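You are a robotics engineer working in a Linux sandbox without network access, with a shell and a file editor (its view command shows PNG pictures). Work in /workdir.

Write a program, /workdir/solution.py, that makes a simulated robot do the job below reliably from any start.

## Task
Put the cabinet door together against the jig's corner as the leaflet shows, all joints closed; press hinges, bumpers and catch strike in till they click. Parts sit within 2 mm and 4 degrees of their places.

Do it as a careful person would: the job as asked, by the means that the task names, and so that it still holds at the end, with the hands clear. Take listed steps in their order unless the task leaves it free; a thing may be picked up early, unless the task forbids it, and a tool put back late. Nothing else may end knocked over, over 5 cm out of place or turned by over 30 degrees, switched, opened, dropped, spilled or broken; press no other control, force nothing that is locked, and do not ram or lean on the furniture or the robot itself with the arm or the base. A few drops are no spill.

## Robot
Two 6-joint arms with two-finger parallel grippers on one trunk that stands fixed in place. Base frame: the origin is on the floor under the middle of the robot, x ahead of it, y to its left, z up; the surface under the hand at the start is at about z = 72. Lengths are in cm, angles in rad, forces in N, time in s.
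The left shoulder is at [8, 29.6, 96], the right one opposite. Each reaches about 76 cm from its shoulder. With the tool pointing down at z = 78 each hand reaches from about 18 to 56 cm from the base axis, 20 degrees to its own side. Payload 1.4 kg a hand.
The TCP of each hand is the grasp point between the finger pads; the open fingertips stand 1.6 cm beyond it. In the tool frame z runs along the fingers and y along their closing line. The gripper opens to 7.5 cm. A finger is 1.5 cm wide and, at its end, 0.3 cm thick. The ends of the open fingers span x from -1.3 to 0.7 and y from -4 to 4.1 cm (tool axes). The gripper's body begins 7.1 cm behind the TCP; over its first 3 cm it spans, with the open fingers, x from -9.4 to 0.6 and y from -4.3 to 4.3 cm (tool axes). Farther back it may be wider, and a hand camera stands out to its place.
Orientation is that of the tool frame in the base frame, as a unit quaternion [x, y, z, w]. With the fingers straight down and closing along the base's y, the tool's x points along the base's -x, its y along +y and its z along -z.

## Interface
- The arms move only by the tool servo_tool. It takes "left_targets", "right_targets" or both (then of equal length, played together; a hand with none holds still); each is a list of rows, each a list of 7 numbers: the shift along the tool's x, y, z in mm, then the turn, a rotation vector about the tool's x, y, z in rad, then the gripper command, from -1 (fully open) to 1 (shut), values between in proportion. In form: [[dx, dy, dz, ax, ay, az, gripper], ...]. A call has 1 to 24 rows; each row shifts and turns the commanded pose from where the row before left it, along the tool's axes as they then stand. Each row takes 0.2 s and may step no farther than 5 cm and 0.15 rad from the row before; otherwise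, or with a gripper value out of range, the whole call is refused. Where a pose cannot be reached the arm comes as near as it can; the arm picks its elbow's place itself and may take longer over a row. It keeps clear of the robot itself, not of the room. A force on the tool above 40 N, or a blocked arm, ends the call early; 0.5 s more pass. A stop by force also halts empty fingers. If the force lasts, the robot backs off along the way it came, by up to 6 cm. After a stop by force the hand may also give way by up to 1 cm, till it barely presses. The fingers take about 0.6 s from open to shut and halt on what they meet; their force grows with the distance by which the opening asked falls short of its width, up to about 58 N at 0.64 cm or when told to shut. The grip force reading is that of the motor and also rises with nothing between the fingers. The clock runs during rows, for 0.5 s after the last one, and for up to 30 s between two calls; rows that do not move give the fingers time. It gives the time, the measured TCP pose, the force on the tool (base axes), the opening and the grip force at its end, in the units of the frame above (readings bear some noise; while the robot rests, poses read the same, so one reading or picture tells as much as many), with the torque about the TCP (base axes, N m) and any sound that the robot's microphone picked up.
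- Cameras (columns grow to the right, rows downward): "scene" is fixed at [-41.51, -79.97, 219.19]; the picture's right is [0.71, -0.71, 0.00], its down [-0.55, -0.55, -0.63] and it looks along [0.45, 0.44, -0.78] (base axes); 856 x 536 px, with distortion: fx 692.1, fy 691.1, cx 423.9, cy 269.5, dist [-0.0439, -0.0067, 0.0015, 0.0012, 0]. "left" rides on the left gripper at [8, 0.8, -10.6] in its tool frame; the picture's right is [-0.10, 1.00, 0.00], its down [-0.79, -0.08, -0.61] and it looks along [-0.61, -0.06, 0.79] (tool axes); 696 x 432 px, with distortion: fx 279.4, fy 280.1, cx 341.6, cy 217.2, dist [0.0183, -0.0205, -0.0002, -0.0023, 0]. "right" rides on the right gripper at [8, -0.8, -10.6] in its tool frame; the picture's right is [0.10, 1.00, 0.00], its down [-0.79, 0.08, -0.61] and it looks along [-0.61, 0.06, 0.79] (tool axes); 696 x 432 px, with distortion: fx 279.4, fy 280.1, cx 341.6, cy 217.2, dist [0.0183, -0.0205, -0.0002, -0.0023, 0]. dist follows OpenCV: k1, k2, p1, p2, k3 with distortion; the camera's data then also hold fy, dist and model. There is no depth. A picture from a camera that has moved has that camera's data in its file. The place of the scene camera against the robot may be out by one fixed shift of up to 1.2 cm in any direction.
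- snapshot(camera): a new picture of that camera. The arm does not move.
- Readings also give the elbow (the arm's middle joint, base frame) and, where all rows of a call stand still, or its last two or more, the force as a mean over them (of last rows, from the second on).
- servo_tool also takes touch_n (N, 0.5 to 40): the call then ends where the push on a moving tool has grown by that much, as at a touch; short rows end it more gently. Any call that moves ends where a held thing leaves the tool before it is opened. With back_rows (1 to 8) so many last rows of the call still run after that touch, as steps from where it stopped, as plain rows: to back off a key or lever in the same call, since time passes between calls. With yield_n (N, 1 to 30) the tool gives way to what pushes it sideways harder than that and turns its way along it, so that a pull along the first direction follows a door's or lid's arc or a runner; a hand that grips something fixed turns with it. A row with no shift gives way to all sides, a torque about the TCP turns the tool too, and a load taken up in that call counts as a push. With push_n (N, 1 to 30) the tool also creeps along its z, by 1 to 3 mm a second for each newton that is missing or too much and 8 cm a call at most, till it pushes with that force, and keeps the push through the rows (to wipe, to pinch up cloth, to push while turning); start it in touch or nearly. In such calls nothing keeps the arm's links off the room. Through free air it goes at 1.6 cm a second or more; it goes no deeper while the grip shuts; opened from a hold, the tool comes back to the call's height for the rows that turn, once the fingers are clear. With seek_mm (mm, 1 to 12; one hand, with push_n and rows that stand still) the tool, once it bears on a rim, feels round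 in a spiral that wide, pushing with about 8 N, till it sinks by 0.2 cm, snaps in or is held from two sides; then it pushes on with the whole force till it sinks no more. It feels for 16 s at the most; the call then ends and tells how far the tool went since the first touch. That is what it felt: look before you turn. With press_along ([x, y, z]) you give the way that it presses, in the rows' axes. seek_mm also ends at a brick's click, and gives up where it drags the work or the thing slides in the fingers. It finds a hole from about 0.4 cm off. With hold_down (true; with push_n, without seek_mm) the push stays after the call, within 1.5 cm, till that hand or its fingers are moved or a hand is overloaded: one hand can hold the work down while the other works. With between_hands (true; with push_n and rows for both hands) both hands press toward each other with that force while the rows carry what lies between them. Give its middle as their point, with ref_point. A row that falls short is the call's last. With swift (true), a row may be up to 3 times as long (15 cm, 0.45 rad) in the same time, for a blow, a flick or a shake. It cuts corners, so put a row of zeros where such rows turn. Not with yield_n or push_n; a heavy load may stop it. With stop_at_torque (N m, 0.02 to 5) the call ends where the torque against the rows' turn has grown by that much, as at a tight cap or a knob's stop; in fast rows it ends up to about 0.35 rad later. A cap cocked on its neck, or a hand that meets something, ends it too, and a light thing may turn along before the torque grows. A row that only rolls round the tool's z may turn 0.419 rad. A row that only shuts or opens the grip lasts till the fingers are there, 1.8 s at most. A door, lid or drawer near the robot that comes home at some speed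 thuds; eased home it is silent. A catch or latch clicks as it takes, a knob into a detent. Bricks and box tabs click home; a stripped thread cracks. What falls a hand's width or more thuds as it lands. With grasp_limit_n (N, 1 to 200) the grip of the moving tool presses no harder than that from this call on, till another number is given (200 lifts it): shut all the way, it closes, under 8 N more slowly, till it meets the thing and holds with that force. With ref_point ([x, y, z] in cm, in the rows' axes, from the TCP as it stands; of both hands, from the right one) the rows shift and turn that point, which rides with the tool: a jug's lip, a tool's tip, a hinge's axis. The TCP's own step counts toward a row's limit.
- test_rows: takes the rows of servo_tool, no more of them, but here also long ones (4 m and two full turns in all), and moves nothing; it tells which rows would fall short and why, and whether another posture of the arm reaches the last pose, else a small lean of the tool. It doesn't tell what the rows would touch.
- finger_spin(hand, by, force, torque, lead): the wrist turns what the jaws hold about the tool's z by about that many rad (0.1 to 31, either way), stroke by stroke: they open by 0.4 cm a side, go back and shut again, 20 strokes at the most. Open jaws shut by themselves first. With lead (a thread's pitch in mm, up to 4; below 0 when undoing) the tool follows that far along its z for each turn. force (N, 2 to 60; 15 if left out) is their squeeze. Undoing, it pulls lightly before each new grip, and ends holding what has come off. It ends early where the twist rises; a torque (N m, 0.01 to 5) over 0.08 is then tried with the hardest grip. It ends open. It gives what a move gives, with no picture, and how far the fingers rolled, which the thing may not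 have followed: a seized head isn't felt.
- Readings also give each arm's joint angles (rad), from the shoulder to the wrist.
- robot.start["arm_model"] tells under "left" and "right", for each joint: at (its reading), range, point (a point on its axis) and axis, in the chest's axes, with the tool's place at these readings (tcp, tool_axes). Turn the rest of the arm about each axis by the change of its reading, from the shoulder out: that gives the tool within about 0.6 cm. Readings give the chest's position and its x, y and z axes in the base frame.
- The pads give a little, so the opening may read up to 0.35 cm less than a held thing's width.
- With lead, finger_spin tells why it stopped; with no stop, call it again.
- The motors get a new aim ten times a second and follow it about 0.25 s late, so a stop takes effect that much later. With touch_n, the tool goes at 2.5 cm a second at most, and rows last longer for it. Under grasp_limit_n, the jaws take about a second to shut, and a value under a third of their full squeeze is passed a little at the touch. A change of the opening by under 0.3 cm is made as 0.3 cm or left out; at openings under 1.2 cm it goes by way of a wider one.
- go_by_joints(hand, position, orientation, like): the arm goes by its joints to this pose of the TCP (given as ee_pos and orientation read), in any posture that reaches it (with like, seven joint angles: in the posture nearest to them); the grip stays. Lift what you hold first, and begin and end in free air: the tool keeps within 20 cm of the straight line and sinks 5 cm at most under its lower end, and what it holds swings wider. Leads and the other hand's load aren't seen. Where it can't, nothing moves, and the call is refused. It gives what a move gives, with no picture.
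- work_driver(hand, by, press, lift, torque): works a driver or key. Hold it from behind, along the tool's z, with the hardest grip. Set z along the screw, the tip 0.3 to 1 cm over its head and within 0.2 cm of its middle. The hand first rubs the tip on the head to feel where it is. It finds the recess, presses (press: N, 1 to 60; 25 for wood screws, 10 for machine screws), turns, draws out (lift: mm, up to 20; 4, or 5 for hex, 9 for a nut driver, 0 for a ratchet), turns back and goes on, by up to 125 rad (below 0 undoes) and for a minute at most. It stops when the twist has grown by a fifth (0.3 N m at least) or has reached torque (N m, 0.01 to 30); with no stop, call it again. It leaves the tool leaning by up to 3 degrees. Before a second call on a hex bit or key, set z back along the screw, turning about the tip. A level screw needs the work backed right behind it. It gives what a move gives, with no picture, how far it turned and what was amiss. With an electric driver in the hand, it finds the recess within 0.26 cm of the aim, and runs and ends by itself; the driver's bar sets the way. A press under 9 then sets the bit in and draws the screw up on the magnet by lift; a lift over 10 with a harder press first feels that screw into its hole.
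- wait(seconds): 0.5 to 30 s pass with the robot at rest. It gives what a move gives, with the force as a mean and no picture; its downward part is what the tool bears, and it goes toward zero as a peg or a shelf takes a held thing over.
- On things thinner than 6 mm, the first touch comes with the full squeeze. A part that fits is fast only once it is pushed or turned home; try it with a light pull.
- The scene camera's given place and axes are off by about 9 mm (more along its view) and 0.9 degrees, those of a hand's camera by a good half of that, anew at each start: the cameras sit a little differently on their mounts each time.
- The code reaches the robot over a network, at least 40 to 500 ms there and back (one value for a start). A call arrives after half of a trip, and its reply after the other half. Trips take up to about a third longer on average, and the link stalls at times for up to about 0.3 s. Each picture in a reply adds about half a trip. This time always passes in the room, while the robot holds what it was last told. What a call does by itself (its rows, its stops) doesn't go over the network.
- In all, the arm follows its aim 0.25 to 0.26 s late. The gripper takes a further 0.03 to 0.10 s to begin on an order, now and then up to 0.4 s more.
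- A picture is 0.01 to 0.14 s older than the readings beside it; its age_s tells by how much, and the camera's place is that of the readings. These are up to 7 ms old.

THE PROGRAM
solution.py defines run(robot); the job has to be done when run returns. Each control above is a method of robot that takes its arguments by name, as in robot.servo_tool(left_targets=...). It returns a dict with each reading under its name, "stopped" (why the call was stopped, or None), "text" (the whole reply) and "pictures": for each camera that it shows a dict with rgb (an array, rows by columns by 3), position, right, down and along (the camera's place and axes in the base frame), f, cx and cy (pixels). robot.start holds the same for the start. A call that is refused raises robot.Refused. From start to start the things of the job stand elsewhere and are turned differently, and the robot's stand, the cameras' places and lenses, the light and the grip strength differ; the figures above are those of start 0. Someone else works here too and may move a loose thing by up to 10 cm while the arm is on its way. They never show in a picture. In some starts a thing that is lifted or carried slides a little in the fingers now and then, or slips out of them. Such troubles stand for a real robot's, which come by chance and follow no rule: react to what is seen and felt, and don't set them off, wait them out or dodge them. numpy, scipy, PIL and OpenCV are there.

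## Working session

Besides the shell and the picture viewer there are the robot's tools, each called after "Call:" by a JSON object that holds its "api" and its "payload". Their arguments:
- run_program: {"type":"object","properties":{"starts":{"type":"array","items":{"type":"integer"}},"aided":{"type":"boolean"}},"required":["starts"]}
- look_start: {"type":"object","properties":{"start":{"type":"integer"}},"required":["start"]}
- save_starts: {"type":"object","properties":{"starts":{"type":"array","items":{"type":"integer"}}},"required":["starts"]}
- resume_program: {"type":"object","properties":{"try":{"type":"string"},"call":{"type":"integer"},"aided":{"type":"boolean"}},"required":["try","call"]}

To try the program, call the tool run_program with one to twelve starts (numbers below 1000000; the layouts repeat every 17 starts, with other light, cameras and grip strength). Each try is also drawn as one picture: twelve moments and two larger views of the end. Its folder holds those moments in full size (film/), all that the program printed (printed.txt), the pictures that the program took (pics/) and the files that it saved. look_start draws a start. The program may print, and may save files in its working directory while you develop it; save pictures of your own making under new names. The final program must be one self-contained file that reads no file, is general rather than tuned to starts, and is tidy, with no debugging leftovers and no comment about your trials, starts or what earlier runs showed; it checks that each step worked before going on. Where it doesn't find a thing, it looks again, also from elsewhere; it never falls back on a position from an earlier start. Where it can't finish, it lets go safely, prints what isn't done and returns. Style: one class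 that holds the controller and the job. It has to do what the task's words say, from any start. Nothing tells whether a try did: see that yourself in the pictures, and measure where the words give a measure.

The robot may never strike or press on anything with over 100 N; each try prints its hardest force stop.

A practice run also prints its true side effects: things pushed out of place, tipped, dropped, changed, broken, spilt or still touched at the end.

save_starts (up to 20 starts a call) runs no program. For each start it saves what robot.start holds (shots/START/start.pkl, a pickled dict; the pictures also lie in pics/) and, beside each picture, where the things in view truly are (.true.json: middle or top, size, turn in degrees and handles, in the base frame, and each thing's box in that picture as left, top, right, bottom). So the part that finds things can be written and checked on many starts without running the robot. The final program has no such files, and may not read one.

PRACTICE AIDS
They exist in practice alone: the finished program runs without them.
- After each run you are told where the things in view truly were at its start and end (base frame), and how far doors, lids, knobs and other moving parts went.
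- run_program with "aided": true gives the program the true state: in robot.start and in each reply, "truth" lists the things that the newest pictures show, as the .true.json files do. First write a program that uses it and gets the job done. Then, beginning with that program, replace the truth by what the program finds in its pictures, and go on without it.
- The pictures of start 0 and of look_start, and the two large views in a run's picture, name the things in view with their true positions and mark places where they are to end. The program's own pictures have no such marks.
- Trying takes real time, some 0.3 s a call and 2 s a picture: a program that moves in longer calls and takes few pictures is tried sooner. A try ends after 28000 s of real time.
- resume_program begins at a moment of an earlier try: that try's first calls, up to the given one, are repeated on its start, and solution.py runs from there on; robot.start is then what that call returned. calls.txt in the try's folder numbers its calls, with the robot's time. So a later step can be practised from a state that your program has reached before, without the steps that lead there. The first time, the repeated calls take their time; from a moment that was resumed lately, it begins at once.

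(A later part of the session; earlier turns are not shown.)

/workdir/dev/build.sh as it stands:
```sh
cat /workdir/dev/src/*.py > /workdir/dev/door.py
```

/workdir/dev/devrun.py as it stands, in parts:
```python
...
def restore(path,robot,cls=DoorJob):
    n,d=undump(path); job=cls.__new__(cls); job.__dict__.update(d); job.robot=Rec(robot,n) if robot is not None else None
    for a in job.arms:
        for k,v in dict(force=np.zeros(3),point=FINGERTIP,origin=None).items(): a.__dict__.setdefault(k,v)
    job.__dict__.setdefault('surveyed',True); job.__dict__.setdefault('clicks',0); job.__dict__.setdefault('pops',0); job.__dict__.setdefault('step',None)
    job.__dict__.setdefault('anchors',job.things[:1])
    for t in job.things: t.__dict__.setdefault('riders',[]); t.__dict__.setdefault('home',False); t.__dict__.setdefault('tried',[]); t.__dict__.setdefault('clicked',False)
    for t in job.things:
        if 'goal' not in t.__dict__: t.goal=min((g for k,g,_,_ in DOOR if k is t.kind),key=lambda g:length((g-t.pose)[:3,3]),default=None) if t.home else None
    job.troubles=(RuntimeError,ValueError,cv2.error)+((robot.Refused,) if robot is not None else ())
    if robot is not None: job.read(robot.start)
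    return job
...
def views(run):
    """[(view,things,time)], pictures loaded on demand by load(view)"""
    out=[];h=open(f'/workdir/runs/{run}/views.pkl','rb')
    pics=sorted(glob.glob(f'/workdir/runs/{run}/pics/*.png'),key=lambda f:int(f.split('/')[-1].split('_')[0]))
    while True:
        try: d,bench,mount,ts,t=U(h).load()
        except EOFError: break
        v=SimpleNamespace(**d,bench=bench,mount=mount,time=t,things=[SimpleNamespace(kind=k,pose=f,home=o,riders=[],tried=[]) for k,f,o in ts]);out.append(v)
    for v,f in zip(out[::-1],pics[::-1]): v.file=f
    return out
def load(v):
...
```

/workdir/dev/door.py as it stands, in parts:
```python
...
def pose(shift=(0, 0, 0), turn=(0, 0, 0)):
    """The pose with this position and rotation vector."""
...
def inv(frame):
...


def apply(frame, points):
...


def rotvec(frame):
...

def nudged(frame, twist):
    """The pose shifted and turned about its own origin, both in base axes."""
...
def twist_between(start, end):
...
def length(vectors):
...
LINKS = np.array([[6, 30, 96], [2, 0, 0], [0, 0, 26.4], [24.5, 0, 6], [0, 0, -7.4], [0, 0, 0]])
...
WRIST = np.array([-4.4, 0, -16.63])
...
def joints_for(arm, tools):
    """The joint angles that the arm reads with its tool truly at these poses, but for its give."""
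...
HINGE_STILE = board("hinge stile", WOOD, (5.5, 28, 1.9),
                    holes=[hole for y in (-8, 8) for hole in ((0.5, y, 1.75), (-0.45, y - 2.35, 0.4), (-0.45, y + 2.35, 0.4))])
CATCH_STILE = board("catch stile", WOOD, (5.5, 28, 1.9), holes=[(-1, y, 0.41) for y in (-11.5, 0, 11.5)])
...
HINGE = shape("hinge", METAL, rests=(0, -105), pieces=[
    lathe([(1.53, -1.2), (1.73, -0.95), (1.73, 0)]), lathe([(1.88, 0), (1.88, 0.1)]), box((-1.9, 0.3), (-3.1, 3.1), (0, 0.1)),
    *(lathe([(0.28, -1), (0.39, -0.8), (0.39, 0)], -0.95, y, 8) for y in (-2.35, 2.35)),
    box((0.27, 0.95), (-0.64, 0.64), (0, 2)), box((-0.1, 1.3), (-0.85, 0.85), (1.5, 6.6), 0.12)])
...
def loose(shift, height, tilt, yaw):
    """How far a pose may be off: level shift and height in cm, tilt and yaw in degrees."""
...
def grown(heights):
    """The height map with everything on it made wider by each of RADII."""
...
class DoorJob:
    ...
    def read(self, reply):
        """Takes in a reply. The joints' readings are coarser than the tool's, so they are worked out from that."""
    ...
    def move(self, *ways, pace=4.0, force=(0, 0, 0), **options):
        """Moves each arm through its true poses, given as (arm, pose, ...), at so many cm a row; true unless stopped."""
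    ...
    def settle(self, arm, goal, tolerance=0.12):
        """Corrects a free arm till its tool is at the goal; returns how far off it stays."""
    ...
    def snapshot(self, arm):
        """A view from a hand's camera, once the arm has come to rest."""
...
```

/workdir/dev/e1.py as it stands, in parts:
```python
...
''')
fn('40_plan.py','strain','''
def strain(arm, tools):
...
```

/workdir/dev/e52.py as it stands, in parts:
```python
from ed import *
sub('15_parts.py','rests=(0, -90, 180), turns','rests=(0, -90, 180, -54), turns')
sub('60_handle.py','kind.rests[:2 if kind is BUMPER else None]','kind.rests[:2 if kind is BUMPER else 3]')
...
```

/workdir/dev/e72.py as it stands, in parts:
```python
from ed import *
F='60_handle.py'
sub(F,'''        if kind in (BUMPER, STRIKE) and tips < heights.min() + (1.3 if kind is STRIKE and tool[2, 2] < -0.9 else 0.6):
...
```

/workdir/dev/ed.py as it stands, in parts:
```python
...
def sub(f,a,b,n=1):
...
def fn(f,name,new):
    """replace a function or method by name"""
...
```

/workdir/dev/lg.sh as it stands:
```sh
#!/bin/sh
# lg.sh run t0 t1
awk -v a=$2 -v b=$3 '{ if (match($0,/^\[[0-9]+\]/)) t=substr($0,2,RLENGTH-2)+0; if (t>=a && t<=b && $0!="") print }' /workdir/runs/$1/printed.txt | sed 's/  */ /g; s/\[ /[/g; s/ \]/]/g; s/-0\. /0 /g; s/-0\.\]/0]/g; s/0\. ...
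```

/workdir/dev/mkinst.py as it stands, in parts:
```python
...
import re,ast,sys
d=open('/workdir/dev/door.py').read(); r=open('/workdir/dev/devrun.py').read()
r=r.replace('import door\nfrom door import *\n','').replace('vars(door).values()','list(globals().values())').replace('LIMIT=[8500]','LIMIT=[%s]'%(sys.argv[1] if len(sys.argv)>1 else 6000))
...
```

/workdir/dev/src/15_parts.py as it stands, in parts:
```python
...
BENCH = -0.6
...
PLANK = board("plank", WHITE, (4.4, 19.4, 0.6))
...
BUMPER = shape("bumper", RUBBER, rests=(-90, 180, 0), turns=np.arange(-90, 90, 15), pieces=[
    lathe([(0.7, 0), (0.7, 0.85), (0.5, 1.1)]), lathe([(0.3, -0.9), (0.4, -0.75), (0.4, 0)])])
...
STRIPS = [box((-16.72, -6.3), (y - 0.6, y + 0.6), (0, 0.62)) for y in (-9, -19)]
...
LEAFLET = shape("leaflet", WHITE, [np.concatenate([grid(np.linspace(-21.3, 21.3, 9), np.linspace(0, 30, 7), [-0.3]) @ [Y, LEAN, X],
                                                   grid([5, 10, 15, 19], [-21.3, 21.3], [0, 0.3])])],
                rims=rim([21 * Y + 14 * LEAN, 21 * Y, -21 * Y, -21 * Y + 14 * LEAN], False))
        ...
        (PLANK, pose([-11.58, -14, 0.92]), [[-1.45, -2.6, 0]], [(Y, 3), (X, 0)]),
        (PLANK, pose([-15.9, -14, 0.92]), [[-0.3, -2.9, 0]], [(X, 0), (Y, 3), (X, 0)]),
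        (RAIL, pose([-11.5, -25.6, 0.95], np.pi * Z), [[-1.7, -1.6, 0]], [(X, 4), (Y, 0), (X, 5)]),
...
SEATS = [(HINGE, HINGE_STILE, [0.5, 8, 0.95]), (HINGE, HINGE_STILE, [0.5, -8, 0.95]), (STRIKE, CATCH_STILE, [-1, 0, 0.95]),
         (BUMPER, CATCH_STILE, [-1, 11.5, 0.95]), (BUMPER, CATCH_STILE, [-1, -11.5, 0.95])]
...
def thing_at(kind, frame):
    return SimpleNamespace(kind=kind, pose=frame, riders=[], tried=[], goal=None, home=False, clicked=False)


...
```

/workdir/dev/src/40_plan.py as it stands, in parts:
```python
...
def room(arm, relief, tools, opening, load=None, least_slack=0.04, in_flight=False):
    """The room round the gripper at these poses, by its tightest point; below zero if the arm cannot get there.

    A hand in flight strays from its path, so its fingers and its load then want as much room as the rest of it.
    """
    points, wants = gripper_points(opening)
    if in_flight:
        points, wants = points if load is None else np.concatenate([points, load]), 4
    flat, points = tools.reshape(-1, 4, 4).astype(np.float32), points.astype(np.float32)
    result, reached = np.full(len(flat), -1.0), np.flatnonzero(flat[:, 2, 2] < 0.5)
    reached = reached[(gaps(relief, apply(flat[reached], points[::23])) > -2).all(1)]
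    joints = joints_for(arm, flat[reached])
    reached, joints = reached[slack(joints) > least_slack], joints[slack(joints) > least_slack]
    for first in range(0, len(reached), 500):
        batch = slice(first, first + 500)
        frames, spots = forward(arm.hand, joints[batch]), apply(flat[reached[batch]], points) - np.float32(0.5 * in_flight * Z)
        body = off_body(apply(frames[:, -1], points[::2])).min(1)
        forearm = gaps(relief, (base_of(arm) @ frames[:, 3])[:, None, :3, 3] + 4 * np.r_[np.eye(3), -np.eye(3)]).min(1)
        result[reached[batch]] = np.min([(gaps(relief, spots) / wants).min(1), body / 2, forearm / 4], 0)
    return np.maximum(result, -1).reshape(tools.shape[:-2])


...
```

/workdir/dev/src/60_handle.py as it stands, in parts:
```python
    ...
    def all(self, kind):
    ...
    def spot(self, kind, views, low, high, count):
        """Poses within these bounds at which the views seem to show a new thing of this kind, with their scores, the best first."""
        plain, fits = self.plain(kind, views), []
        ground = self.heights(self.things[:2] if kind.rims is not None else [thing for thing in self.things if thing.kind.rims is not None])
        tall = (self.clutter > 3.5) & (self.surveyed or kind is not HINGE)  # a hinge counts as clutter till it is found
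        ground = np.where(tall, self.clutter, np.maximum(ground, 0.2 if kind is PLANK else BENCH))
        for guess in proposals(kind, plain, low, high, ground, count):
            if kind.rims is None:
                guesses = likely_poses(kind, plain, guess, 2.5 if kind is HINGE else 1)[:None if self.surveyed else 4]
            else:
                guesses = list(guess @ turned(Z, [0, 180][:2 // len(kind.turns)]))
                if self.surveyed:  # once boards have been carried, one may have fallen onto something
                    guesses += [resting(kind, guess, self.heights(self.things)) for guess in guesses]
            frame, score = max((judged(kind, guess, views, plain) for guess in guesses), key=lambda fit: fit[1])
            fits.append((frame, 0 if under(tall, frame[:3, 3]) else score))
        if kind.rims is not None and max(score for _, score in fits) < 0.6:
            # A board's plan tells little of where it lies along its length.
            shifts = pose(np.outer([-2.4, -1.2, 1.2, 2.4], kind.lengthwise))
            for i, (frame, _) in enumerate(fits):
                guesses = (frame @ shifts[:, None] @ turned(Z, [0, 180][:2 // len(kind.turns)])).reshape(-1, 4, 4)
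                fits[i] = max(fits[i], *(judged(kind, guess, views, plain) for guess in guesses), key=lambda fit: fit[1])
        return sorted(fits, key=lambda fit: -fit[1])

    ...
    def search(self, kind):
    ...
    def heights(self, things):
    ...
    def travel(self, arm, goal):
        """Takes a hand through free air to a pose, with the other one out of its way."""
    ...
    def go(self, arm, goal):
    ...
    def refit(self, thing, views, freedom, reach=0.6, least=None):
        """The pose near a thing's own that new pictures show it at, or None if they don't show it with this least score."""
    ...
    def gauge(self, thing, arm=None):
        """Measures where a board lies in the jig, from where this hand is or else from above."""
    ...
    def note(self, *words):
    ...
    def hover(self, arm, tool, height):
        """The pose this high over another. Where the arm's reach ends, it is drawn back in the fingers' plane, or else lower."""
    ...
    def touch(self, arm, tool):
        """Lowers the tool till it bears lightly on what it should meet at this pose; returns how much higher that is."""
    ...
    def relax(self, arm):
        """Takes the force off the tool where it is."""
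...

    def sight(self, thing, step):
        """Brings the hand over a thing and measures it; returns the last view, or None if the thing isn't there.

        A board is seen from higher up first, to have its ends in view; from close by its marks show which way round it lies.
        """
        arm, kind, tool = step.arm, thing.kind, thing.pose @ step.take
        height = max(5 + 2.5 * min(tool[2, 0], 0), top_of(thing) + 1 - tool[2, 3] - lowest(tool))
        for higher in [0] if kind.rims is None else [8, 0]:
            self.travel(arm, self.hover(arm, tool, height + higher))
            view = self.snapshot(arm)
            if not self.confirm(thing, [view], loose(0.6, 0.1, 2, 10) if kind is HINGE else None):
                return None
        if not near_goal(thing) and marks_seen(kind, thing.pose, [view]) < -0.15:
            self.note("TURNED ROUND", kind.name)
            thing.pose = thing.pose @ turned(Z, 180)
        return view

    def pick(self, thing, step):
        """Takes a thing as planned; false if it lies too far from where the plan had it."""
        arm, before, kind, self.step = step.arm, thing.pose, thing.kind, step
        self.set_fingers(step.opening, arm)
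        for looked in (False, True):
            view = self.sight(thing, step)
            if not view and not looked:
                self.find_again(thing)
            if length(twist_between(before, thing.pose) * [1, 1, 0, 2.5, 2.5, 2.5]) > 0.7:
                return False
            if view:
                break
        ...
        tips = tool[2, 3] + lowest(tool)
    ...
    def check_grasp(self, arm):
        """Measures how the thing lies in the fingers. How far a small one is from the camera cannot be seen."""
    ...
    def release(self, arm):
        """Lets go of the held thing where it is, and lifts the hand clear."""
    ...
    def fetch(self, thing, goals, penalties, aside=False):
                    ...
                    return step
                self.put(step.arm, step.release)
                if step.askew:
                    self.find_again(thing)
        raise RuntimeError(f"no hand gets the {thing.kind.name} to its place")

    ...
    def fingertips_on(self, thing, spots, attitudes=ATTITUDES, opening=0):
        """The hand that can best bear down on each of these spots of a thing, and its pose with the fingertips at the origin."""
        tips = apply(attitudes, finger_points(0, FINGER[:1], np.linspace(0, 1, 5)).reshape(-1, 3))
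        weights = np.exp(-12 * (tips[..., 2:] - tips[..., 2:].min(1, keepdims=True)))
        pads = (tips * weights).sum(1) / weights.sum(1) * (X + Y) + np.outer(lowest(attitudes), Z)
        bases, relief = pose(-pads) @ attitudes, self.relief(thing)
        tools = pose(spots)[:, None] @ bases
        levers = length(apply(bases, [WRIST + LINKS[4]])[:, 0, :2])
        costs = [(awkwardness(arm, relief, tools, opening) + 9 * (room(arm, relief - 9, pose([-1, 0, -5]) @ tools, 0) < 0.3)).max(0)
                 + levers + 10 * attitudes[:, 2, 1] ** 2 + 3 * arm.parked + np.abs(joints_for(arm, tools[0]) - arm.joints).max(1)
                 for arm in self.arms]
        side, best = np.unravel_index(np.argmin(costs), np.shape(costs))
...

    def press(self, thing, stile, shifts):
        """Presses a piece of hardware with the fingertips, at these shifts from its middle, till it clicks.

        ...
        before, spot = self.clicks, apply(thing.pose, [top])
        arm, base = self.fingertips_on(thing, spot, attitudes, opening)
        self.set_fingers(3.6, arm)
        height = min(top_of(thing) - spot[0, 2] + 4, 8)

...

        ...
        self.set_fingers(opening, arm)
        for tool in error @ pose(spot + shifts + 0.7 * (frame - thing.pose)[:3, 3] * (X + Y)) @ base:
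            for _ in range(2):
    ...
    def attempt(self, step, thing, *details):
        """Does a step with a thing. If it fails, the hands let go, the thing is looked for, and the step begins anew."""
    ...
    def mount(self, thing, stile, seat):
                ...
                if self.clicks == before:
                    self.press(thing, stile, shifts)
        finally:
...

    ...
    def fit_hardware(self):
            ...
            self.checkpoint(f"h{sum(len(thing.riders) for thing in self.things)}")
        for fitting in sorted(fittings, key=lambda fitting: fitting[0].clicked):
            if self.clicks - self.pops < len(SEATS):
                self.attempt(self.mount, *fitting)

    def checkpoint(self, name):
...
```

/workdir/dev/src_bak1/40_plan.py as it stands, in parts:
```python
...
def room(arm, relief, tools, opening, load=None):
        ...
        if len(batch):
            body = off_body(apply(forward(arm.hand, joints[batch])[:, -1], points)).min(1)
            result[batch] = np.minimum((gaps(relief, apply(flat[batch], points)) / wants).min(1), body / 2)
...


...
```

```bash
cd /workdir/dev; cat > e20.py <<'EOF'
from ed import *
H='60_handle.py'
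sub('15_parts.py',"[[-0.3, -2.9, 0]], [(X, 0), (Y, 3), (X, 0)]","[[-0.55, -2.9, 0]], [(X, 0), (Y, 3), (X, 0)]")
fn(H,'put','''
    def put(self, arm, place, slide=0):
        """Lays the held thing down. One that would tip over there is slid this far along x before it is let go."""
        thing = arm.held
        self.travel(arm, self.hover(arm, place @ arm.grasp, 3))
        self.check_grasp(arm)
        if self.touch(arm, place @ arm.grasp) > 0.42 and slide:  # it has come down on its neighbour's edge
            self.note(" high", twist_between(place, thing.pose))
            self.touch(arm, pose(-0.35 * X) @ place @ arm.grasp)
        self.note(" put", twist_between(place, thing.pose))
        if slide:
            place = pose(slide * X) @ place
            self.relax(arm)
            tool = pose((place - thing.pose)[0, 3] * X) @ arm.tool
            self.move((arm, tool), pace=0.3)
            self.settle(arm, tool, 0.2)
            self.note(" slid on", twist_between(place, thing.pose))
        self.release(arm)
        thing.pose = nudged(place, twist_between(place, thing.pose) * [1, 1, 0, 0, 0, 1])
''')
sub(H,'''            self.put(step.arm, step.release)
            self.gauge(thing, step.arm)
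''','''            self.put(step.arm, step.release, max(STRIPS[0][0, 0] + 0.6 - step.release[0, 3], 0) * (thing.kind is PLANK))
            self.gauge(thing, step.arm)
''')
sub('40_plan.py',"points[::2])).min(1)","np.concatenate([points[:176:2], points[176:]]))).min(1)")
EOF
python3 e20.py; cat src/10_robot.py | sed -n 1,159p
```

```text
# ---------------------------------------------------------------- the robot (the right arm mirrors the left)

HANDS = {"left": 1, "right": -1}
LINKS = np.array([[6, 30, 96], [2, 0, 0], [0, 0, 26.4], [24.5, 0, 6], [0, 0, -7.4], [0, 0, 0]])
AXES = np.array([-Z, Y, Y, Y, X, Z])
ZEROS = np.array([0, 0, 1, 1, 1, 0]) * np.pi / 2
# The elbow is kept short of full stretch, where the joints' friction reads as a force that stops the arm.
LIMITS = np.array([[-2.583, -1.536, 0.66, -1.536, 0.035, -2.059], [3.019, 2.059, 3.054, 1.536, 3.107, 2.059]])
WRIST = np.array([-4.4, 0, -16.63])
LINK_WEIGHTS = 9.8 * np.array([1.5, 1.0, 0.45, 0.4, 0.7])
DOWN = turned(Y, 180)
FULL_OPENING = 7.5
FRICTION = np.array([3, 6, 5.5, 5, 4.5, 4]) / 1000  # how far each joint trails its command
STIFFNESS = np.array([75, 75, 75, 11, 11, 10]) * 100  # N cm for each rad that a joint is off its command
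FINGERTIP = np.array([-0.15, 0, 1.5])

# A finger's sections: z, the x of its sloping edge, and its thickness. Its straight edge lies at FINGER_FRONT.
FINGER_FRONT = 0.57
FINGER = np.array([[1.6, -0.9, 0.27], [0.9, -1.2, 0.38], [-0.4, -2.3, 0.57], [-1.6, -3.4, 0.86], [-2.4, -4.2, 1.15],
                   [-6.0, -8.4, 2.5], [-7.1, -9.4, 2.6]])
# Straight edges of the fingers' outline as the left camera sees it: the finger's side and two points.
FINGER_EDGES = np.array([
    [-1, 0.609, -2.380, -5.216, 0.603, -0.888, -1.665], [-1, 0.575, -0.625, -0.594, 0.578, -0.273, 1.335],
    [-1, -1.188, 0.000, 0.785, -3.973, -0.163, -2.320], [-1, 0.421, -2.475, -6.256, -1.277, -2.474, -6.257],
    [1, 0.568, 0.874, -1.566, 0.570, 2.175, -4.661], [1, 0.547, 0.292, 1.336, 0.554, 0.602, -0.407],
    [1, -1.033, -0.007, 0.949, -3.364, 0.107, -1.641], [1, 0.387, 2.465, -5.747, 0.389, 2.466, -6.721],
    [1, 0.153, 2.531, -6.939, -0.582, 2.537, -6.935], [1, 0.628, -1.481, -6.440, 0.611, -2.730, -6.430]])

# Each joint truly stands off its reading by a constant, by its give under load and by its backlash.
JOINT_ERRORS = np.array([[0] * 6, [0, 5e-4, 7e-4, 8e-3, 11e-3, 9e-3], [24e-4, 5e-4, 5e-4, 10e-4, 15e-4, 5e-4]])
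JOINT_ERROR_SPREAD = np.array([[1e-4, 0.007, 0.007, 0.035, 0.035, 0.035], [1e-4] * 3 + [1e-3] * 3, [4e-4] * 6])
MOUNT_SPREAD = np.repeat([0.8, 0.012], 3)
VIEW_SPREAD = np.repeat([0.03, 0.0008], 3)


def mirrored(hand, frame):
    flip = np.array([1, HANDS[hand], 1, 1])
    return frame * flip * flip[:, None]


def aimed(x, y, z, yaw=0, pitch=0, lean=0):
    """A tool pose: fingers down, then leant to the left, pitched outward and turned about the vertical."""
    return pose([x, y, z]) @ turned(Z, yaw) @ turned(Y, -pitch) @ turned(X, lean) @ DOWN


def drawn_mount(hand):
    """The camera's pose in the tool frame by the robot's data."""
    side = HANDS[hand]
    right, along = np.array([-0.0975 * side, 0.9952, 0]), np.array([-0.6083, -0.0596 * side, 0.7915])
    axes = np.column_stack([right, np.cross(along, right), along])
    return pose([8, 0.8 * side, -10.6], Rotation.from_matrix(axes).as_rotvec())


def forward(hand, joints):
    """The frames of the six joints and of the tool."""
    frame, frames = np.eye(4), []
    for i in range(6):
        frame = frame @ pose(LINKS[i], np.multiply.outer(joints[..., i] - ZEROS[i], AXES[i]))
        frames.append(frame)
    frames.append(frame @ DOWN @ pose(-WRIST))
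    return mirrored(hand, np.stack(frames, -3))


def inverse(hand, tool):
    """The joint angles for a tool pose, elbow up. Out of reach, the elbow's angle falls outside its limits."""
    link = mirrored(hand, tool) @ pose(WRIST) @ DOWN
    x, y, z = np.moveaxis(link[..., :3, 3] - LINKS[0], -1, 0)
    swing = -np.arctan2(y, x)
    wrist = pose(turn=np.multiply.outer(swing, Z)) @ link
    pitch = np.arctan2(wrist[..., 0, 2], wrist[..., 2, 2])
    out = np.hypot(x, y) - LINKS[1, 0] - LINKS[4, 2] * np.sin(pitch)
    up = z - LINKS[4, 2] * np.cos(pitch)
    upper, fore = length(LINKS[2]), length(LINKS[3])
    bend = np.arccos(np.clip((out ** 2 + up ** 2 - upper ** 2 - fore ** 2) / (2 * upper * fore), -1, 1))
    lift = np.arctan2(out, up) - np.arctan2(fore * np.sin(bend), upper + fore * np.cos(bend))
    elbow = bend + np.arctan2(LINKS[3, 2], LINKS[3, 0])
    side = np.pi / 2 - np.arcsin(np.clip(wrist[..., 1, 2], -1, 1))
    roll = np.arctan2(wrist[..., 1, 0], wrist[..., 1, 1])
    return np.stack([swing, lift, elbow, pitch + np.pi - lift - elbow, side, roll], -1)


def slack(joints):
    """How far the joint nearest to a limit is from it."""
    return np.minimum(joints - LIMITS[0], LIMITS[1] - joints).min(-1)


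def jacobian(hand, frames, point):
    """For each joint, the twist that it gives to a point riding with the tool."""
    axes = HANDS[hand] * np.einsum("...jik,jk->...ji", frames[..., :6, :3, :3], AXES * [1, HANDS[hand], 1])
    return np.concatenate([np.cross(axes, point[..., None, :] - frames[..., :6, :3, 3]), axes], -1)


def bearing(arm, frames, force):
    """The joints' torques, in N cm, with which the arm's working point exerts a force."""
    levers = jacobian(arm.hand, frames, apply(frames[..., -1, :, :], [arm.point])[..., 0, :])[..., :3]
    return np.einsum("...ij,...j->...i", levers, force @ base_of(arm)[:3, :3])


def error_terms(arm, joints, force):
    """What JOINT_ERRORS are multiplied by. The arm's drift is the way that each joint last moved."""
    frames = forward(arm.hand, joints)
    origins = frames[..., :3, 3]
    centres = [(origins[..., i, :] + origins[..., i + 1, :]) / 2 for i in range(1, 5)]
    centres.append(apply(frames[..., 6, :, :], [[WRIST[0], 0, -10]])[..., 0, :])
    torque = -(bearing(arm, frames, force) + sum(weight * jacobian(arm.hand, frames, centre)[..., 2] * (np.arange(6) <= i + 1)
                                                 for i, (weight, centre) in enumerate(zip(LINK_WEIGHTS, centres)))) / 100
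    return np.stack([np.ones_like(torque), torque, np.clip(torque / 0.05 - arm.drift, -1, 1)], -2)


def finger_points(opening, sections=FINGER, across=(0, 1)):
    """Points on the outer and inner faces of both fingers, in the tool frame."""
    points = np.array([[FINGER_FRONT + (back - FINGER_FRONT) * part, opening / 2 + layer * thickness * (1 - part / 2), z]
                       for z, back, thickness in sections for part in across for layer in (0, 1)])
    return np.stack([points, points * [1, -1, 1]])


def base_of(arm):
    return pose(arm.state[24:27], arm.state[27:30])


def joints_for(arm, tools):
    """The joint angles that the arm reads with its tool truly at these poses, but for its give."""
    return inverse(arm.hand, inv(base_of(arm)) @ tools) - arm.state[:6]


def tool_for(arm, joints):
    return base_of(arm) @ forward(arm.hand, joints + arm.state[:6])[..., -1, :, :]


def off_body(points):
    """How far points in the robot's frame are from its platform, the arms' feet and the mast."""
    x, y, z = np.moveaxis(points, -1, 0)
    above = np.minimum(z - 85, np.minimum(np.hypot(x - 6, np.abs(y) - 30) - 7, np.hypot(x, y) - 9))
    return np.maximum(np.maximum(x - 16.8, np.abs(y) - 44.5), above)


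def eased(count):
    parts = np.linspace(0, 1, count + 1)
    return 0.4 * parts + 0.6 * parts ** 2 * (3 - 2 * parts)


def between(arm, start, end, parts):
    """Poses between two, as the joints turn evenly; where the tool turns little, it keeps to the straight line."""
    parts = parts[:, None]
    path = tool_for(arm, joints_for(arm, start) * (1 - parts) + joints_for(arm, end) * parts)
    if length(twist_between(start, end)[3:]) < 0.3:
        path[:, :3, 3] = start[:3, 3] * (1 - parts) + end[:3, 3] * parts
    return path


def reachable_steps(start, path):
    """The path with its first poses drawn toward the start, so that no step is longer than a row may be."""
    path = path.copy()
    for i, goal in enumerate(path):
        step = twist_between(start, goal)
        start = path[i] = nudged(start, step / max(1, length(step[:3]) / 4.9, length(step[3:]) / 0.148))
    return path
```

```bash
cd /workdir/dev; cat > e21.py <<'EOF'
from ed import *
H='60_handle.py'
sub('40_plan.py',"np.concatenate([points[:176:2], points[176:]]))).min(1)","points)).min(1)")
EOF
python3 e21.py; sh build.sh
cat > pr3.py <<'EOF'
from devrun import *
import re
for run in sorted(os.path.basename(f) for f in glob.glob('/workdir/runs/04[57]_*')):
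    L=[l for l in open(f'/workdir/runs/{run}/printed.txt').read().split('\n') if 'restless' not in l and 'consensus' not in l]
    V=None
    for i,l in enumerate(L):
        if 'fingertips' in l and re.search('fit (catch|hinge) stile',L[i+1]) and re.search(r'fit (hinge|bumper|catch strike) \d',L[i+2]):
            t=int(re.match(r'\[(\d+)\]',L[i+1]).group(1))
            V=V or views(run); v=load(min(V,key=lambda v:abs(v.time-t)))
            j=restore(f'/workdir/runs/{run}/ck_b7.pkl',None); j.things=v.things; N=[]; j.note=lambda*a:N.append(a)
            at=np.array(re.findall(r'\[(.*?)\]',L[i+2])[-1].split(),float)
            th=min((o for o in j.things if o.kind.rims is None),key=lambda o:length(o.pose[:3,3]-at))
            st=j.all(HINGE_STILE if th.kind is HINGE else CATCH_STILE)[0]
            P0=v.pose.copy()
            seen=j.refit(st,[v],loose(.6,.4,0,2),.8); err=np.eye(4) if seen is None else seen@inv(st.pose)
            v.pose=pose(-.1*Z)@inv(err)@P0
            g=j.refit(th,[v],loose(.15,.08,0,0),least=.001); s1=N[-1][2]
            if g is None: g=th.pose
            a1=apply(err,[th.pose[:3,3]+.7*(g-th.pose)[:3,3]])[0]-th.pose[:3,3]
            v.pose=P0
            g=j.refit(th,[v],loose(.3,.08,0,0),least=.001); s2=N[-1][2]
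            if g is None: g=th.pose
            a2=(g-th.pose)[:3,3]
            k=i+3;n=0
            while k<len(L)-1 and ('press' in L[k] or 'TEXT' in L[k] or 'jab' in L[k] or 'STOPPED' in L[k]):
                if 'snap' in L[k]: break
                n+='press' in L[k] or 'jab' in L[k];k+=1
            print(run[-3:],t,th.kind.name[:2],'snap' if 'snap' in L[k] else 'NO  ','%2d'%n,'%.2f %.2f'%(s1,s2),a1,a2)
            del v.rgb,v.tones
EOF
timeout 550 python3 pr3.py
```

```text
121 1426 hi snap  5 0.65 0.63 [ 0.39  0.17 -0.03] [0.34 0.19 0.18]
121 2876 ca snap  2 0.37 0.37 [ 0.01 -0.07 -0.11] [ 0.02 -0.04 -0.01]
125 1440 hi snap  4 0.64 0.63 [0.11 0.17 0.01] [0.16 0.18 0.1 ]
125 1627 hi snap  4 0.63 0.63 [ 0.06  0.13 -0.  ] [0.04 0.15 0.17]
125 1717 ca snap  3 0.50 0.50 [-0.07 -0.1  -0.1 ] [-0.08 -0.07 -0.  ]
125 1937 bu snap  3 0.76 0.74 [-0.04 -0.19 -0.17] [-0.02 -0.12 -0.01]
125 2111 bu snap  1 0.78 0.79 [-0.03  0.25 -0.11] [-0.05  0.27 -0.05]
126 1532 ca snap  3 0.64 0.65 [-0.12 -0.07  0.02] [-0.06 -0.11  0.01]
126 1705 bu snap  1 0.73 0.72 [-0.11 -0.35 -0.19] [-0.08 -0.26  0.01]
126 1865 bu snap  2 0.43 0.43 [ 0.    0.3  -0.08] [-0.01  0.3   0.  ]
129 1255 hi snap  3 0.82 0.81 [0.07 0.06 0.11] [0.09 0.05 0.2 ]
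129 1520 ca snap  2 0.70 0.68 [ 0.05 -0.57 -0.03] [ 0.01 -0.18  0.02]
129 1728 bu snap  1 0.74 0.74 [ 0.04  0.29 -0.12] [ 0.06  0.34 -0.06]
129 1876 bu snap  2 0.82 0.93 [ 0.18 -0.08  0.03] [ 0.27  0.16 -0.05]
132 1237 hi snap  3 0.80 0.80 [0.02 0.03 0.11] [0.05 0.04 0.19]
132 1330 ca snap  4 1.03 1.04 [0.13 0.11 0.13] [0.18 0.27 0.08]
132 1493 bu snap  1 0.86 0.87 [ 0.03  0.2  -0.14] [ 0.04  0.21 -0.06]
132 1653 bu snap  3 0.76 0.87 [ 0.14 -0.02  0.19] [-0.    0.27 -0.04]
134 1186 hi snap  3 0.85 0.85 [0.02 0.09 0.08] [0.04 0.09 0.17]
134 1462 ca snap  2 0.50 0.52 [ 0.   -0.43 -0.02] [ 0.01 -0.12  0.  ]
134 1593 bu snap  1 0.80 0.80 [-0.09  0.13 -0.16] [-0.08  0.15 -0.07]
134 1770 bu snap  2 0.90 0.99 [0.14 0.12 0.06] [ 0.17  0.37 -0.03]
139 1390 hi snap  4 0.73 0.74 [0.05 0.06 0.07] [0.1  0.06 0.17]
t77 1359 hi snap  3 0.72 0.71 [ 0.01 -0.    0.04] [ 0.03 -0.01  0.15]
t77 1664 ca NO    3 0.67 0.67 [-0.37 -0.26  0.67] [-0.04  0.09  0.01]
t77 1708 ca NO    9 0.69 0.68 [-0.29 -0.2   0.47] [-0.04  0.07  0.02]
t77 1931 bu snap  2 0.82 0.87 [ 0.05  0.17 -0.03] [ 0.11  0.24 -0.02]
t77 2154 bu snap  1 0.52 0.53 [ 0.1   0.23 -0.12] [ 0.11  0.22 -0.01]
t77 2179 ca snap  3 0.66 0.67 [ 0.06  0.19 -0.1 ] [0.05 0.15 0.02]
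t88 1870 hi snap  3 0.67 0.65 [0.16 0.01 0.08] [0.2  0.01 0.17]
t88 2214 hi NO    0 0.08 0.08 [-0.16 -0.04 -0.03] [-0.21 -0.06  0.03]
141 1485 ca snap  2 1.15 1.14 [-0.07  0.23 -0.02] [-0.07  0.21  0.07]
141 1824 bu snap  1 0.59 0.59 [ 0.04  0.28 -0.09] [ 0.08  0.32 -0.05]
141 1999 bu snap  1 0.93 0.96 [ 0.03  0.05 -0.1 ] [ 0.04  0.14 -0.05]
142 1501 hi snap  2 0.71 0.69 [-0.02  0.05  0.13] [0.01 0.06 0.21]
142 2236 ca snap  2 1.04 1.03 [-0.04  0.04  0.04] [-0.05  0.13  0.06]
142 2408 bu snap  3 0.67 0.67 [ 0.12 -0.03 -0.12] [ 0.12 -0.02 -0.03]
142 2578 bu snap  2 0.88 0.94 [-0.05  0.07  0.01] [-0.1   0.18 -0.05]
143 1513 hi snap  2 0.56 0.56 [ 0.09  0.07 -0.01] [0.06 0.08 0.18]
143 1615 ca snap  2 0.59 0.61 [0.05 0.02 0.02] [ 0.13 -0.02  0.03]
144 1431 ca snap  3 1.03 1.03 [-0.08  0.18 -0.04] [-0.08  0.18  0.04]
144 1600 bu snap  1 0.65 0.68 [-0.19 -0.   -0.19] [-0.13  0.02 -0.03]
144 1718 bu snap  2 0.87 0.94 [ 0.03  0.3  -0.04] [ 0.08  0.48 -0.03]
145 1330 hi snap  2 0.84 0.84 [0.03 0.04 0.06] [0.05 0.04 0.16]
145 1609 ca snap  4 0.98 0.97 [-0.06 -0.14  0.18] [ 0.08 -0.   -0.01]
145 1773 bu NO   13 0.43 0.48 [-0.09 -0.03  0.17] [ 0.06  0.16 -0.04]
145 1841 bu NO   18 0.56 0.60 [-0.06 -0.04  0.15] [ 0.09  0.14 -0.04]
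145 2080 bu snap  1 0.40 0.40 [-0.1   0.1  -0.13] [-0.11  0.09 -0.03]
145 2113 bu NO    3 0.60 0.61 [-0.31  0.14  0.38] [-0.02 -0.16 -0.04]
145 2155 bu NO    3 0.60 0.68 [-0.25  0.09  0.37] [ 0.02 -0.17 -0.05]
145 2194 hi NO   18 0.82 0.81 [ 0.04  0.07 -0.03] [0.04 0.07 0.07]
145 2264 hi NO   18 0.79 0.79 [-0.04  0.03 -0.02] [-0.02  0.03  0.06]
145 2327 hi NO   18 0.77 0.76 [0.01 0.01 0.01] [0.06 0.01 0.05]
145 2392 hi NO   18 0.76 0.77 [-0.04  0.01 -0.01] [-0.    0.    0.03]
145 2454 ca NO   18 0.56 0.60 [-0.04 -0.55 -0.09] [-0.1  -0.14 -0.02]
145 2517 ca NO   18 0.62 0.61 [-0.07 -0.21 -0.17] [-0.07 -0.11 -0.01]
145 2588 bu NO   18 0.61 0.64 [-0.12 -0.15 -0.13] [-0.11 -0.1  -0.03]
145 2667 bu NO   18 0.70 0.69 [-0.15 -0.18 -0.11] [-0.14 -0.15 -0.03]
146 1290 hi snap  2 0.86 0.85 [0.04 0.04 0.11] [0.08 0.04 0.19]
146 1541 hi snap  2 0.76 0.75 [0.01 0.16 0.11] [0.04 0.17 0.19]
146 1679 ca snap  2 0.67 0.68 [-0.08 -0.07  0.  ] [-0.05 -0.12  0.  ]
146 1799 bu snap  2 0.54 0.57 [ 0.08  0.08 -0.1 ] [ 0.1   0.13 -0.06]
146 1976 bu snap  3 0.92 0.98 [ 0.07 -0.01  0.02] [ 0.14  0.2  -0.04]
148 1662 ca NO   11 0.70 0.74 [-0.03  0.29  0.2 ] [0.1  0.03 0.  ]
148 1724 ca snap  4 0.74 0.73 [ 0.08 -0.03 -0.15] [ 0.3  -0.43  0.03]
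148 1924 bu snap  3 0.92 0.90 [-0.54 -0.02 -0.19] [-0.53 -0.01 -0.08]
148 2054 bu snap  0 0.83 0.92 [-0.11 -0.06  0.09] [-0.23  0.14 -0.03]
149 1190 hi snap  3 0.75 0.75 [0.03 0.02 0.1 ] [0.04 0.02 0.2 ]
149 1569 ca snap  3 0.76 0.77 [-0.09  0.05 -0.14] [-0.07  0.02  0.01]
149 1760 bu NO    8 0.77 0.89 [-0.18 -0.03  0.32] [ 0.04  0.18 -0.05]
149 1805 bu NO   16 0.77 0.85 [-0.16 -0.08  0.26] [ 0.04  0.07 -0.05]
149 2216 bu snap  0 0.86 0.83 [-0.03  0.01 -0.2 ] [-0.02 -0.02 -0.03]
149 2248 bu snap  2 0.66 0.64 [ 0.04 -0.36 -0.08] [ 0.04 -0.42 -0.01]
```

```bash
cd /workdir/dev; cat > e22.py <<'EOF'
from ed import *
H='60_handle.py'
sub(H,'''        view = self.snapshot(arm)
        seen = self.refit(stile, [view], loose(0.6, 0.4, 0, 2), 0.8)
        error = np.eye(4) if seen is None else seen @ inv(stile.pose)
        view.pose = pose(-0.1 * Z) @ inv(error) @ view.pose
        frame = self.refit(thing, [view], loose(0.15, 0.08, 0, 0))
''','''        frame = self.refit(thing, [self.snapshot(arm)], loose(0.3, 0.08, 0, 0))
''')
sub(H,"        for tool in error @ pose(spot + shifts + 0.7 * (frame - thing.pose)[:3, 3] * (X + Y)) @ base:","        for tool in pose(spot + shifts + 0.85 * (frame - thing.pose)[:3, 3] * (X + Y) - 0.1 * Z) @ base:")
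sub(H,"def press(self, thing, stile, shifts):","def press(self, thing, shifts):")
sub(H,"self.press(thing, stile, shifts)","self.press(thing, shifts)")
sub(H,'''        arm, base = self.fingertips_on(thing, spot, attitudes, opening)
''','''        arm, base = self.fingertips_on(thing, spot, attitudes, opening)
        thing.pressed.append(base)
''')
sub(H,'''        """The hand that can best bear down on each of these spots of a thing, and its pose with the fingertips at the origin."""
''','''        """The hand that can best bear down on each of these spots of a thing, and its pose with the fingertips at the origin.

        Poses in which the thing was pressed before are shunned.
        """
''')
sub(H,'''        levers = length(apply(bases, [WRIST + LINKS[4]])[:, 0, :2])
''','''        levers = length(apply(bases, [WRIST + LINKS[4]])[:, 0, :2])
        stale = sum(4 * np.exp(-2 * length(rotvec(bases @ inv(base))) ** 2) for base in thing.pressed)
''')
sub(H,"                 + levers + 10 * attitudes[:, 2, 1] ** 2 + 3 * arm.parked + np.abs(joints_for(arm, tools[0]) - arm.joints).max(1)\n",
      "                 + levers + stale + 10 * attitudes[:, 2, 1] ** 2 + 3 * arm.parked + np.abs(joints_for(arm, tools[0]) - arm.joints).max(1)\n")
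sub('15_parts.py',"riders=[], tried=[], goal=None","riders=[], tried=[], pressed=[], goal=None")
sub(H,'''        for fitting in sorted(fittings, key=lambda fitting: fitting[0].clicked):
            if self.clicks - self.pops < len(SEATS):
                self.attempt(self.mount, *fitting)
''','''        for each, (thing, *place) in itertools.product((False, False, True), fittings):
            if self.clicks - self.pops < len(SEATS) and (each or not thing.clicked):
                self.attempt(self.mount, thing, *place)
''')
sub(H,"    def sight(self, thing, step):","    def sight(self, thing, step, least):")
sub(H,"loose(0.6, 0.1, 2, 10) if kind is HINGE else None):","loose(0.6, 0.1, 2, 10) if kind is HINGE else None, least=least):")
sub(H,"            view = self.sight(thing, step)\n","            view = self.sight(thing, step, 0.6 if len(kind.turns) > 2 and not looked else None)\n")
sub(H,'''        ground = np.where(tall, self.clutter, np.maximum(ground, 0.2 if kind is PLANK else BENCH))
''','''        if self.surveyed and kind is BUMPER:  # the shadow at the leaflet's foot is as dark
            tall |= grown(self.heights(self.all(LEAFLET)))[..., 5] > 2
        ground = np.where(tall, 4, np.maximum(ground, 0.2 if kind is PLANK else BENCH))
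''')
s=open('devrun.py').read()
s=s.replace("t.__dict__.setdefault('tried',[]);","t.__dict__.setdefault('tried',[]); t.__dict__.setdefault('pressed',[]);").replace("riders=[],tried=[])","riders=[],tried=[],pressed=[],goal=None)")
open('devrun.py','w').write(s)
EOF
python3 e22.py; sh build.sh; sh lg.sh 047_start147 1020 1075 170 | head -70; cat v2.py
```

```text
[1023] fit rail 0.85 0.85 [0 0.02 0.07 -0.01 0 0] [-8.42 20.79 4.29]
[1023] in hand 4.92 [-0.26 0.01 1.35]
 [1027.3] TEXT stopped in row 17 (left hand): the held thing left the tool; the commanded pose is now the measured one
[1027] STOPPED stopped in row 17 (left hand): the held thing left the tool; the commanded pose is now the measured one
[1028] FAILED RuntimeError('the rail has slipped out')
[1030] STOPPED None
[1052] consensus 0.22>0.22
[1052] slid 0.22>0.24 [0.78 -0.48 0.03 -0.01 0.06 -0.01]
[1052] fit rail 0.22 0.22 [-0.02 0.04 0 0 0 -0.02] [-4.43 -0.38 10.34]
[1052] find rail 0.34 [6.18 1.05 10.58] [-0.71 0.02 0.71]
[1063] close 0.22 [1.22 3.54 2.44] [0 0 1.]
[1063] find rail 0.27 [-1.95 3.71 0.35] [0 0 1.]
[1063] find rail 0.26 [-1.71 3.57 2.21] [0 -0.02 1.]
[1063] find rail 0.16 [1.19 13.69 0.35] [0 0 1.]
from devrun import *
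from view import grid as show
def bright(im): return np.clip(255*(im/255.*(90/max(np.median(im),20)))**.8,0,255).astype(np.uint8)
def over(v,ts=None,s=1,kinds=None):
    load(v);im=cv2.resize(bright(v.rgb),None,fx=s,fy=s,interpolation=cv2.INTER_CUBIC)
    for t in (v.things if ts is None else ts):
        k,f=t.kind,t.pose
        if kinds and k.name not in kinds: continue
        e=silhouette(v,k.pieces,inv(v.pose)@f) if k.rims is None else k.rims
        sp,ok=project(v,apply(f,e[:,0]))
        for p in (sp[ok]+.5)*s-.5: cv2.circle(im,(int(round(p[0])),int(round(p[1]))),int(s>1.5),(255,0,0),-1)
    return im
if __name__=='__main__':
    V=views(sys.argv[1])
    if len(sys.argv)==2: print([(i,round(v.time),v.hand[0]) for i,v in enumerate(V)]);sys.exit()
    T=[float(a) for a in sys.argv[2:]]; W=[min(V,key=lambda v:abs(v.time-t)) for t in T]
    show([over(v) for v in W],min(2,len(W)) if len(W)<5 else 3,1 if len(W)<5 else .75,labels=['%.0f'%v.time for v in W])
```

```bash
cd /workdir/dev; python3 v2.py 047_start147 1040 1052 1058 1063; sh lg.sh 047_start147 1075 1700 150 | grep -v restless | head -60
```

```text
[1094] find rail 0.24 [-27.4 24.77 0.18] [-0.36 -0.08 0.93]
[1094] find rail 0.22 [-22.93 28.61 0.35] [0 0 1.]
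[1094] find rail 0.18 [-4.73 4.89 0.35] [0 0 1.]
[1094] find rail 0.11 [-3.09 31.67 0.35] [0 0 1.]
[1145] find rail 0.29 [-26.98 23.27 0.35] [0 0 1.]
[1145] find rail 0.17 [-23.86 28.16 0.35] [0 0 1.]
[1145] find rail 0.16 [1.75 28.53 0.35] [0 0 1.]
[1145] find rail 0.12 [-19.86 33.36 0.35] [0 0 1.]
[1145] FAILED RuntimeError('no rail is seen')
[1166] consensus 0.21>0.21
[1166] slid 0.21>0.21 [-0.09 0.15 -0.1 0 0.02 -0.01]
[1166] fit rail 0.21 0.21 [-0.06 0.14 0 0 0 -0.01] [-4.46 -0.29 10.34]
[1166] find rail 0.41 [0.99 6.33 2.36] [-0.13 -0.03 0.99]
[1176] close 0.24 [-4.78 3.46 1.59] [-0.2 0.13 0.97]
[1176] find rail 0.2 [-6.72 3.09 0.35] [0 0 1.]
[1176] find rail 0.19 [0.99 3.26 2.68] [0 0 1.]
[1176] find rail 0.19 [0.96 3.22 3.85] [-0.32 0.45 0.83]
[1222] find rail 0.32 [-6.09 3.29 2.2] [0 -0.02 1.]
[1239] close 0.22 [-3.68 3.49 0.35] [0 0 1.]
[1239] find rail 0.23 [-27.02 24.31 1.1] [-0.34 0.08 0.94]
[1239] find rail 0.12 [-26.59 -54.87 0.35] [0 0 1.]
[1239] find rail 0.09 [-23.7 26.79 0.35] [0 0 1.]
[1290] find rail 0.33 [-26.84 15.18 0.35] [0 0 1.]
[1307] close 0.2 [-27.81 17.46 0.35] [0 0 1.]
[1307] find rail 0.18 [-26.61 -2.5 1.88] [-0.46 -0.1 0.88]
[1307] find rail 0.14 [3.29 28.63 0.35] [0 0 1.]
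[1307] find rail 0.08 [-23.6 -64.34 0.35] [0 0 1.]
[1307] FAILED RuntimeError('no rail is seen')
[1331] consensus 0.27>0.27
[1331] slid 0.27>0.34 [0.71 -0.49 0.09 0.01 0 0.01]
[1331] fit rail 0.27 0.27 [0 -0.1 0 0 0 0.01] [-4.4 -0.53 10.34]
[1331] find rail 0.29 [-3.89 4.42 2.3] [-0.24 -0.4 0.89]
[1331] find rail 0.25 [3.31 -1.31 7.28] [-0.5 0.35 0.79]
[1331] find rail 0.23 [-6.91 3.73 0.35] [0 0 1.]
[1331] find rail 0.2 [4.52 3.74 8.14] [-0.7 0.1 0.71]
[1363] find rail 0.53 [-4.31 4.48 2.23] [0 -0.02 1.]
[1376] close 0.24 [-2.69 4.12 2.21] [0 -0.02 1.]
[1376] find rail 0.23 [-27.77 15.26 -0.04] [-0.2 -0.02 0.98]
[1376] find rail 0.2 [-26.78 28.49 0.35] [0 0 1.]
[1376] find rail 0.15 [-1.84 28.48 0.35] [0 0 1.]
[1420] find rail 0.19 [-27.34 23.22 0.35] [0 0 1.]
[1420] find rail 0.16 [3.72 28.41 0.35] [0 0 1.]
[1420] find rail 0.16 [-19.68 34.02 0.35] [0 0 1.]
[1420] find rail 0.16 [-25.34 28.02 0.35] [0 0 1.]
[1420] FAILED RuntimeError('no rail is seen')
[1442] consensus 0.23>0.23
[1442] slid 0.23>0.24 [1.42 -0.9 0.06 -0.06 0.01 -0.01]
[1442] fit rail 0.23 0.23 [-0.12 0.19 0 0 0 0] [-4.52 -0.23 10.34]
[1442] find rail 0.24 [-0.44 3.05 0.35] [0 0 1.]
[1442] find rail 0.18 [2.05 3.25 2.68] [0 0 1.]
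[1442] find rail 0.16 [-6.8 2.31 1.72] [-0.01 0.51 0.86]
[1442] find rail 0.1 [-7.93 12.22 1.89] [-0.07 0.22 0.97]
[1489] find rail 0.34 [-5.39 3.26 2.2] [0 -0.02 1.]
[1506] close 0.24 [-2.27 3.23 0.35] [0 0 1.]
[1506] find rail 0.24 [-26.97 24.33 1.04] [-0.38 0.03 0.93]
[1506] find rail 0.21 [-27.27 -64.31 0.35] [0 0 1.]
[1506] find rail 0.14 [-26.4 -54.01 0.98] [-0.03 -0.05 1.]
[1556] find rail 0.29 [-26.85 19.41 0.35] [0 0 1.]
[1556] find rail 0.15 [-27.38 2.13 0.35] [0 0 1.]
[1556] find rail 0.14 [-23.41 21.64 0.9] [-0.18 0.39 0.9]
```

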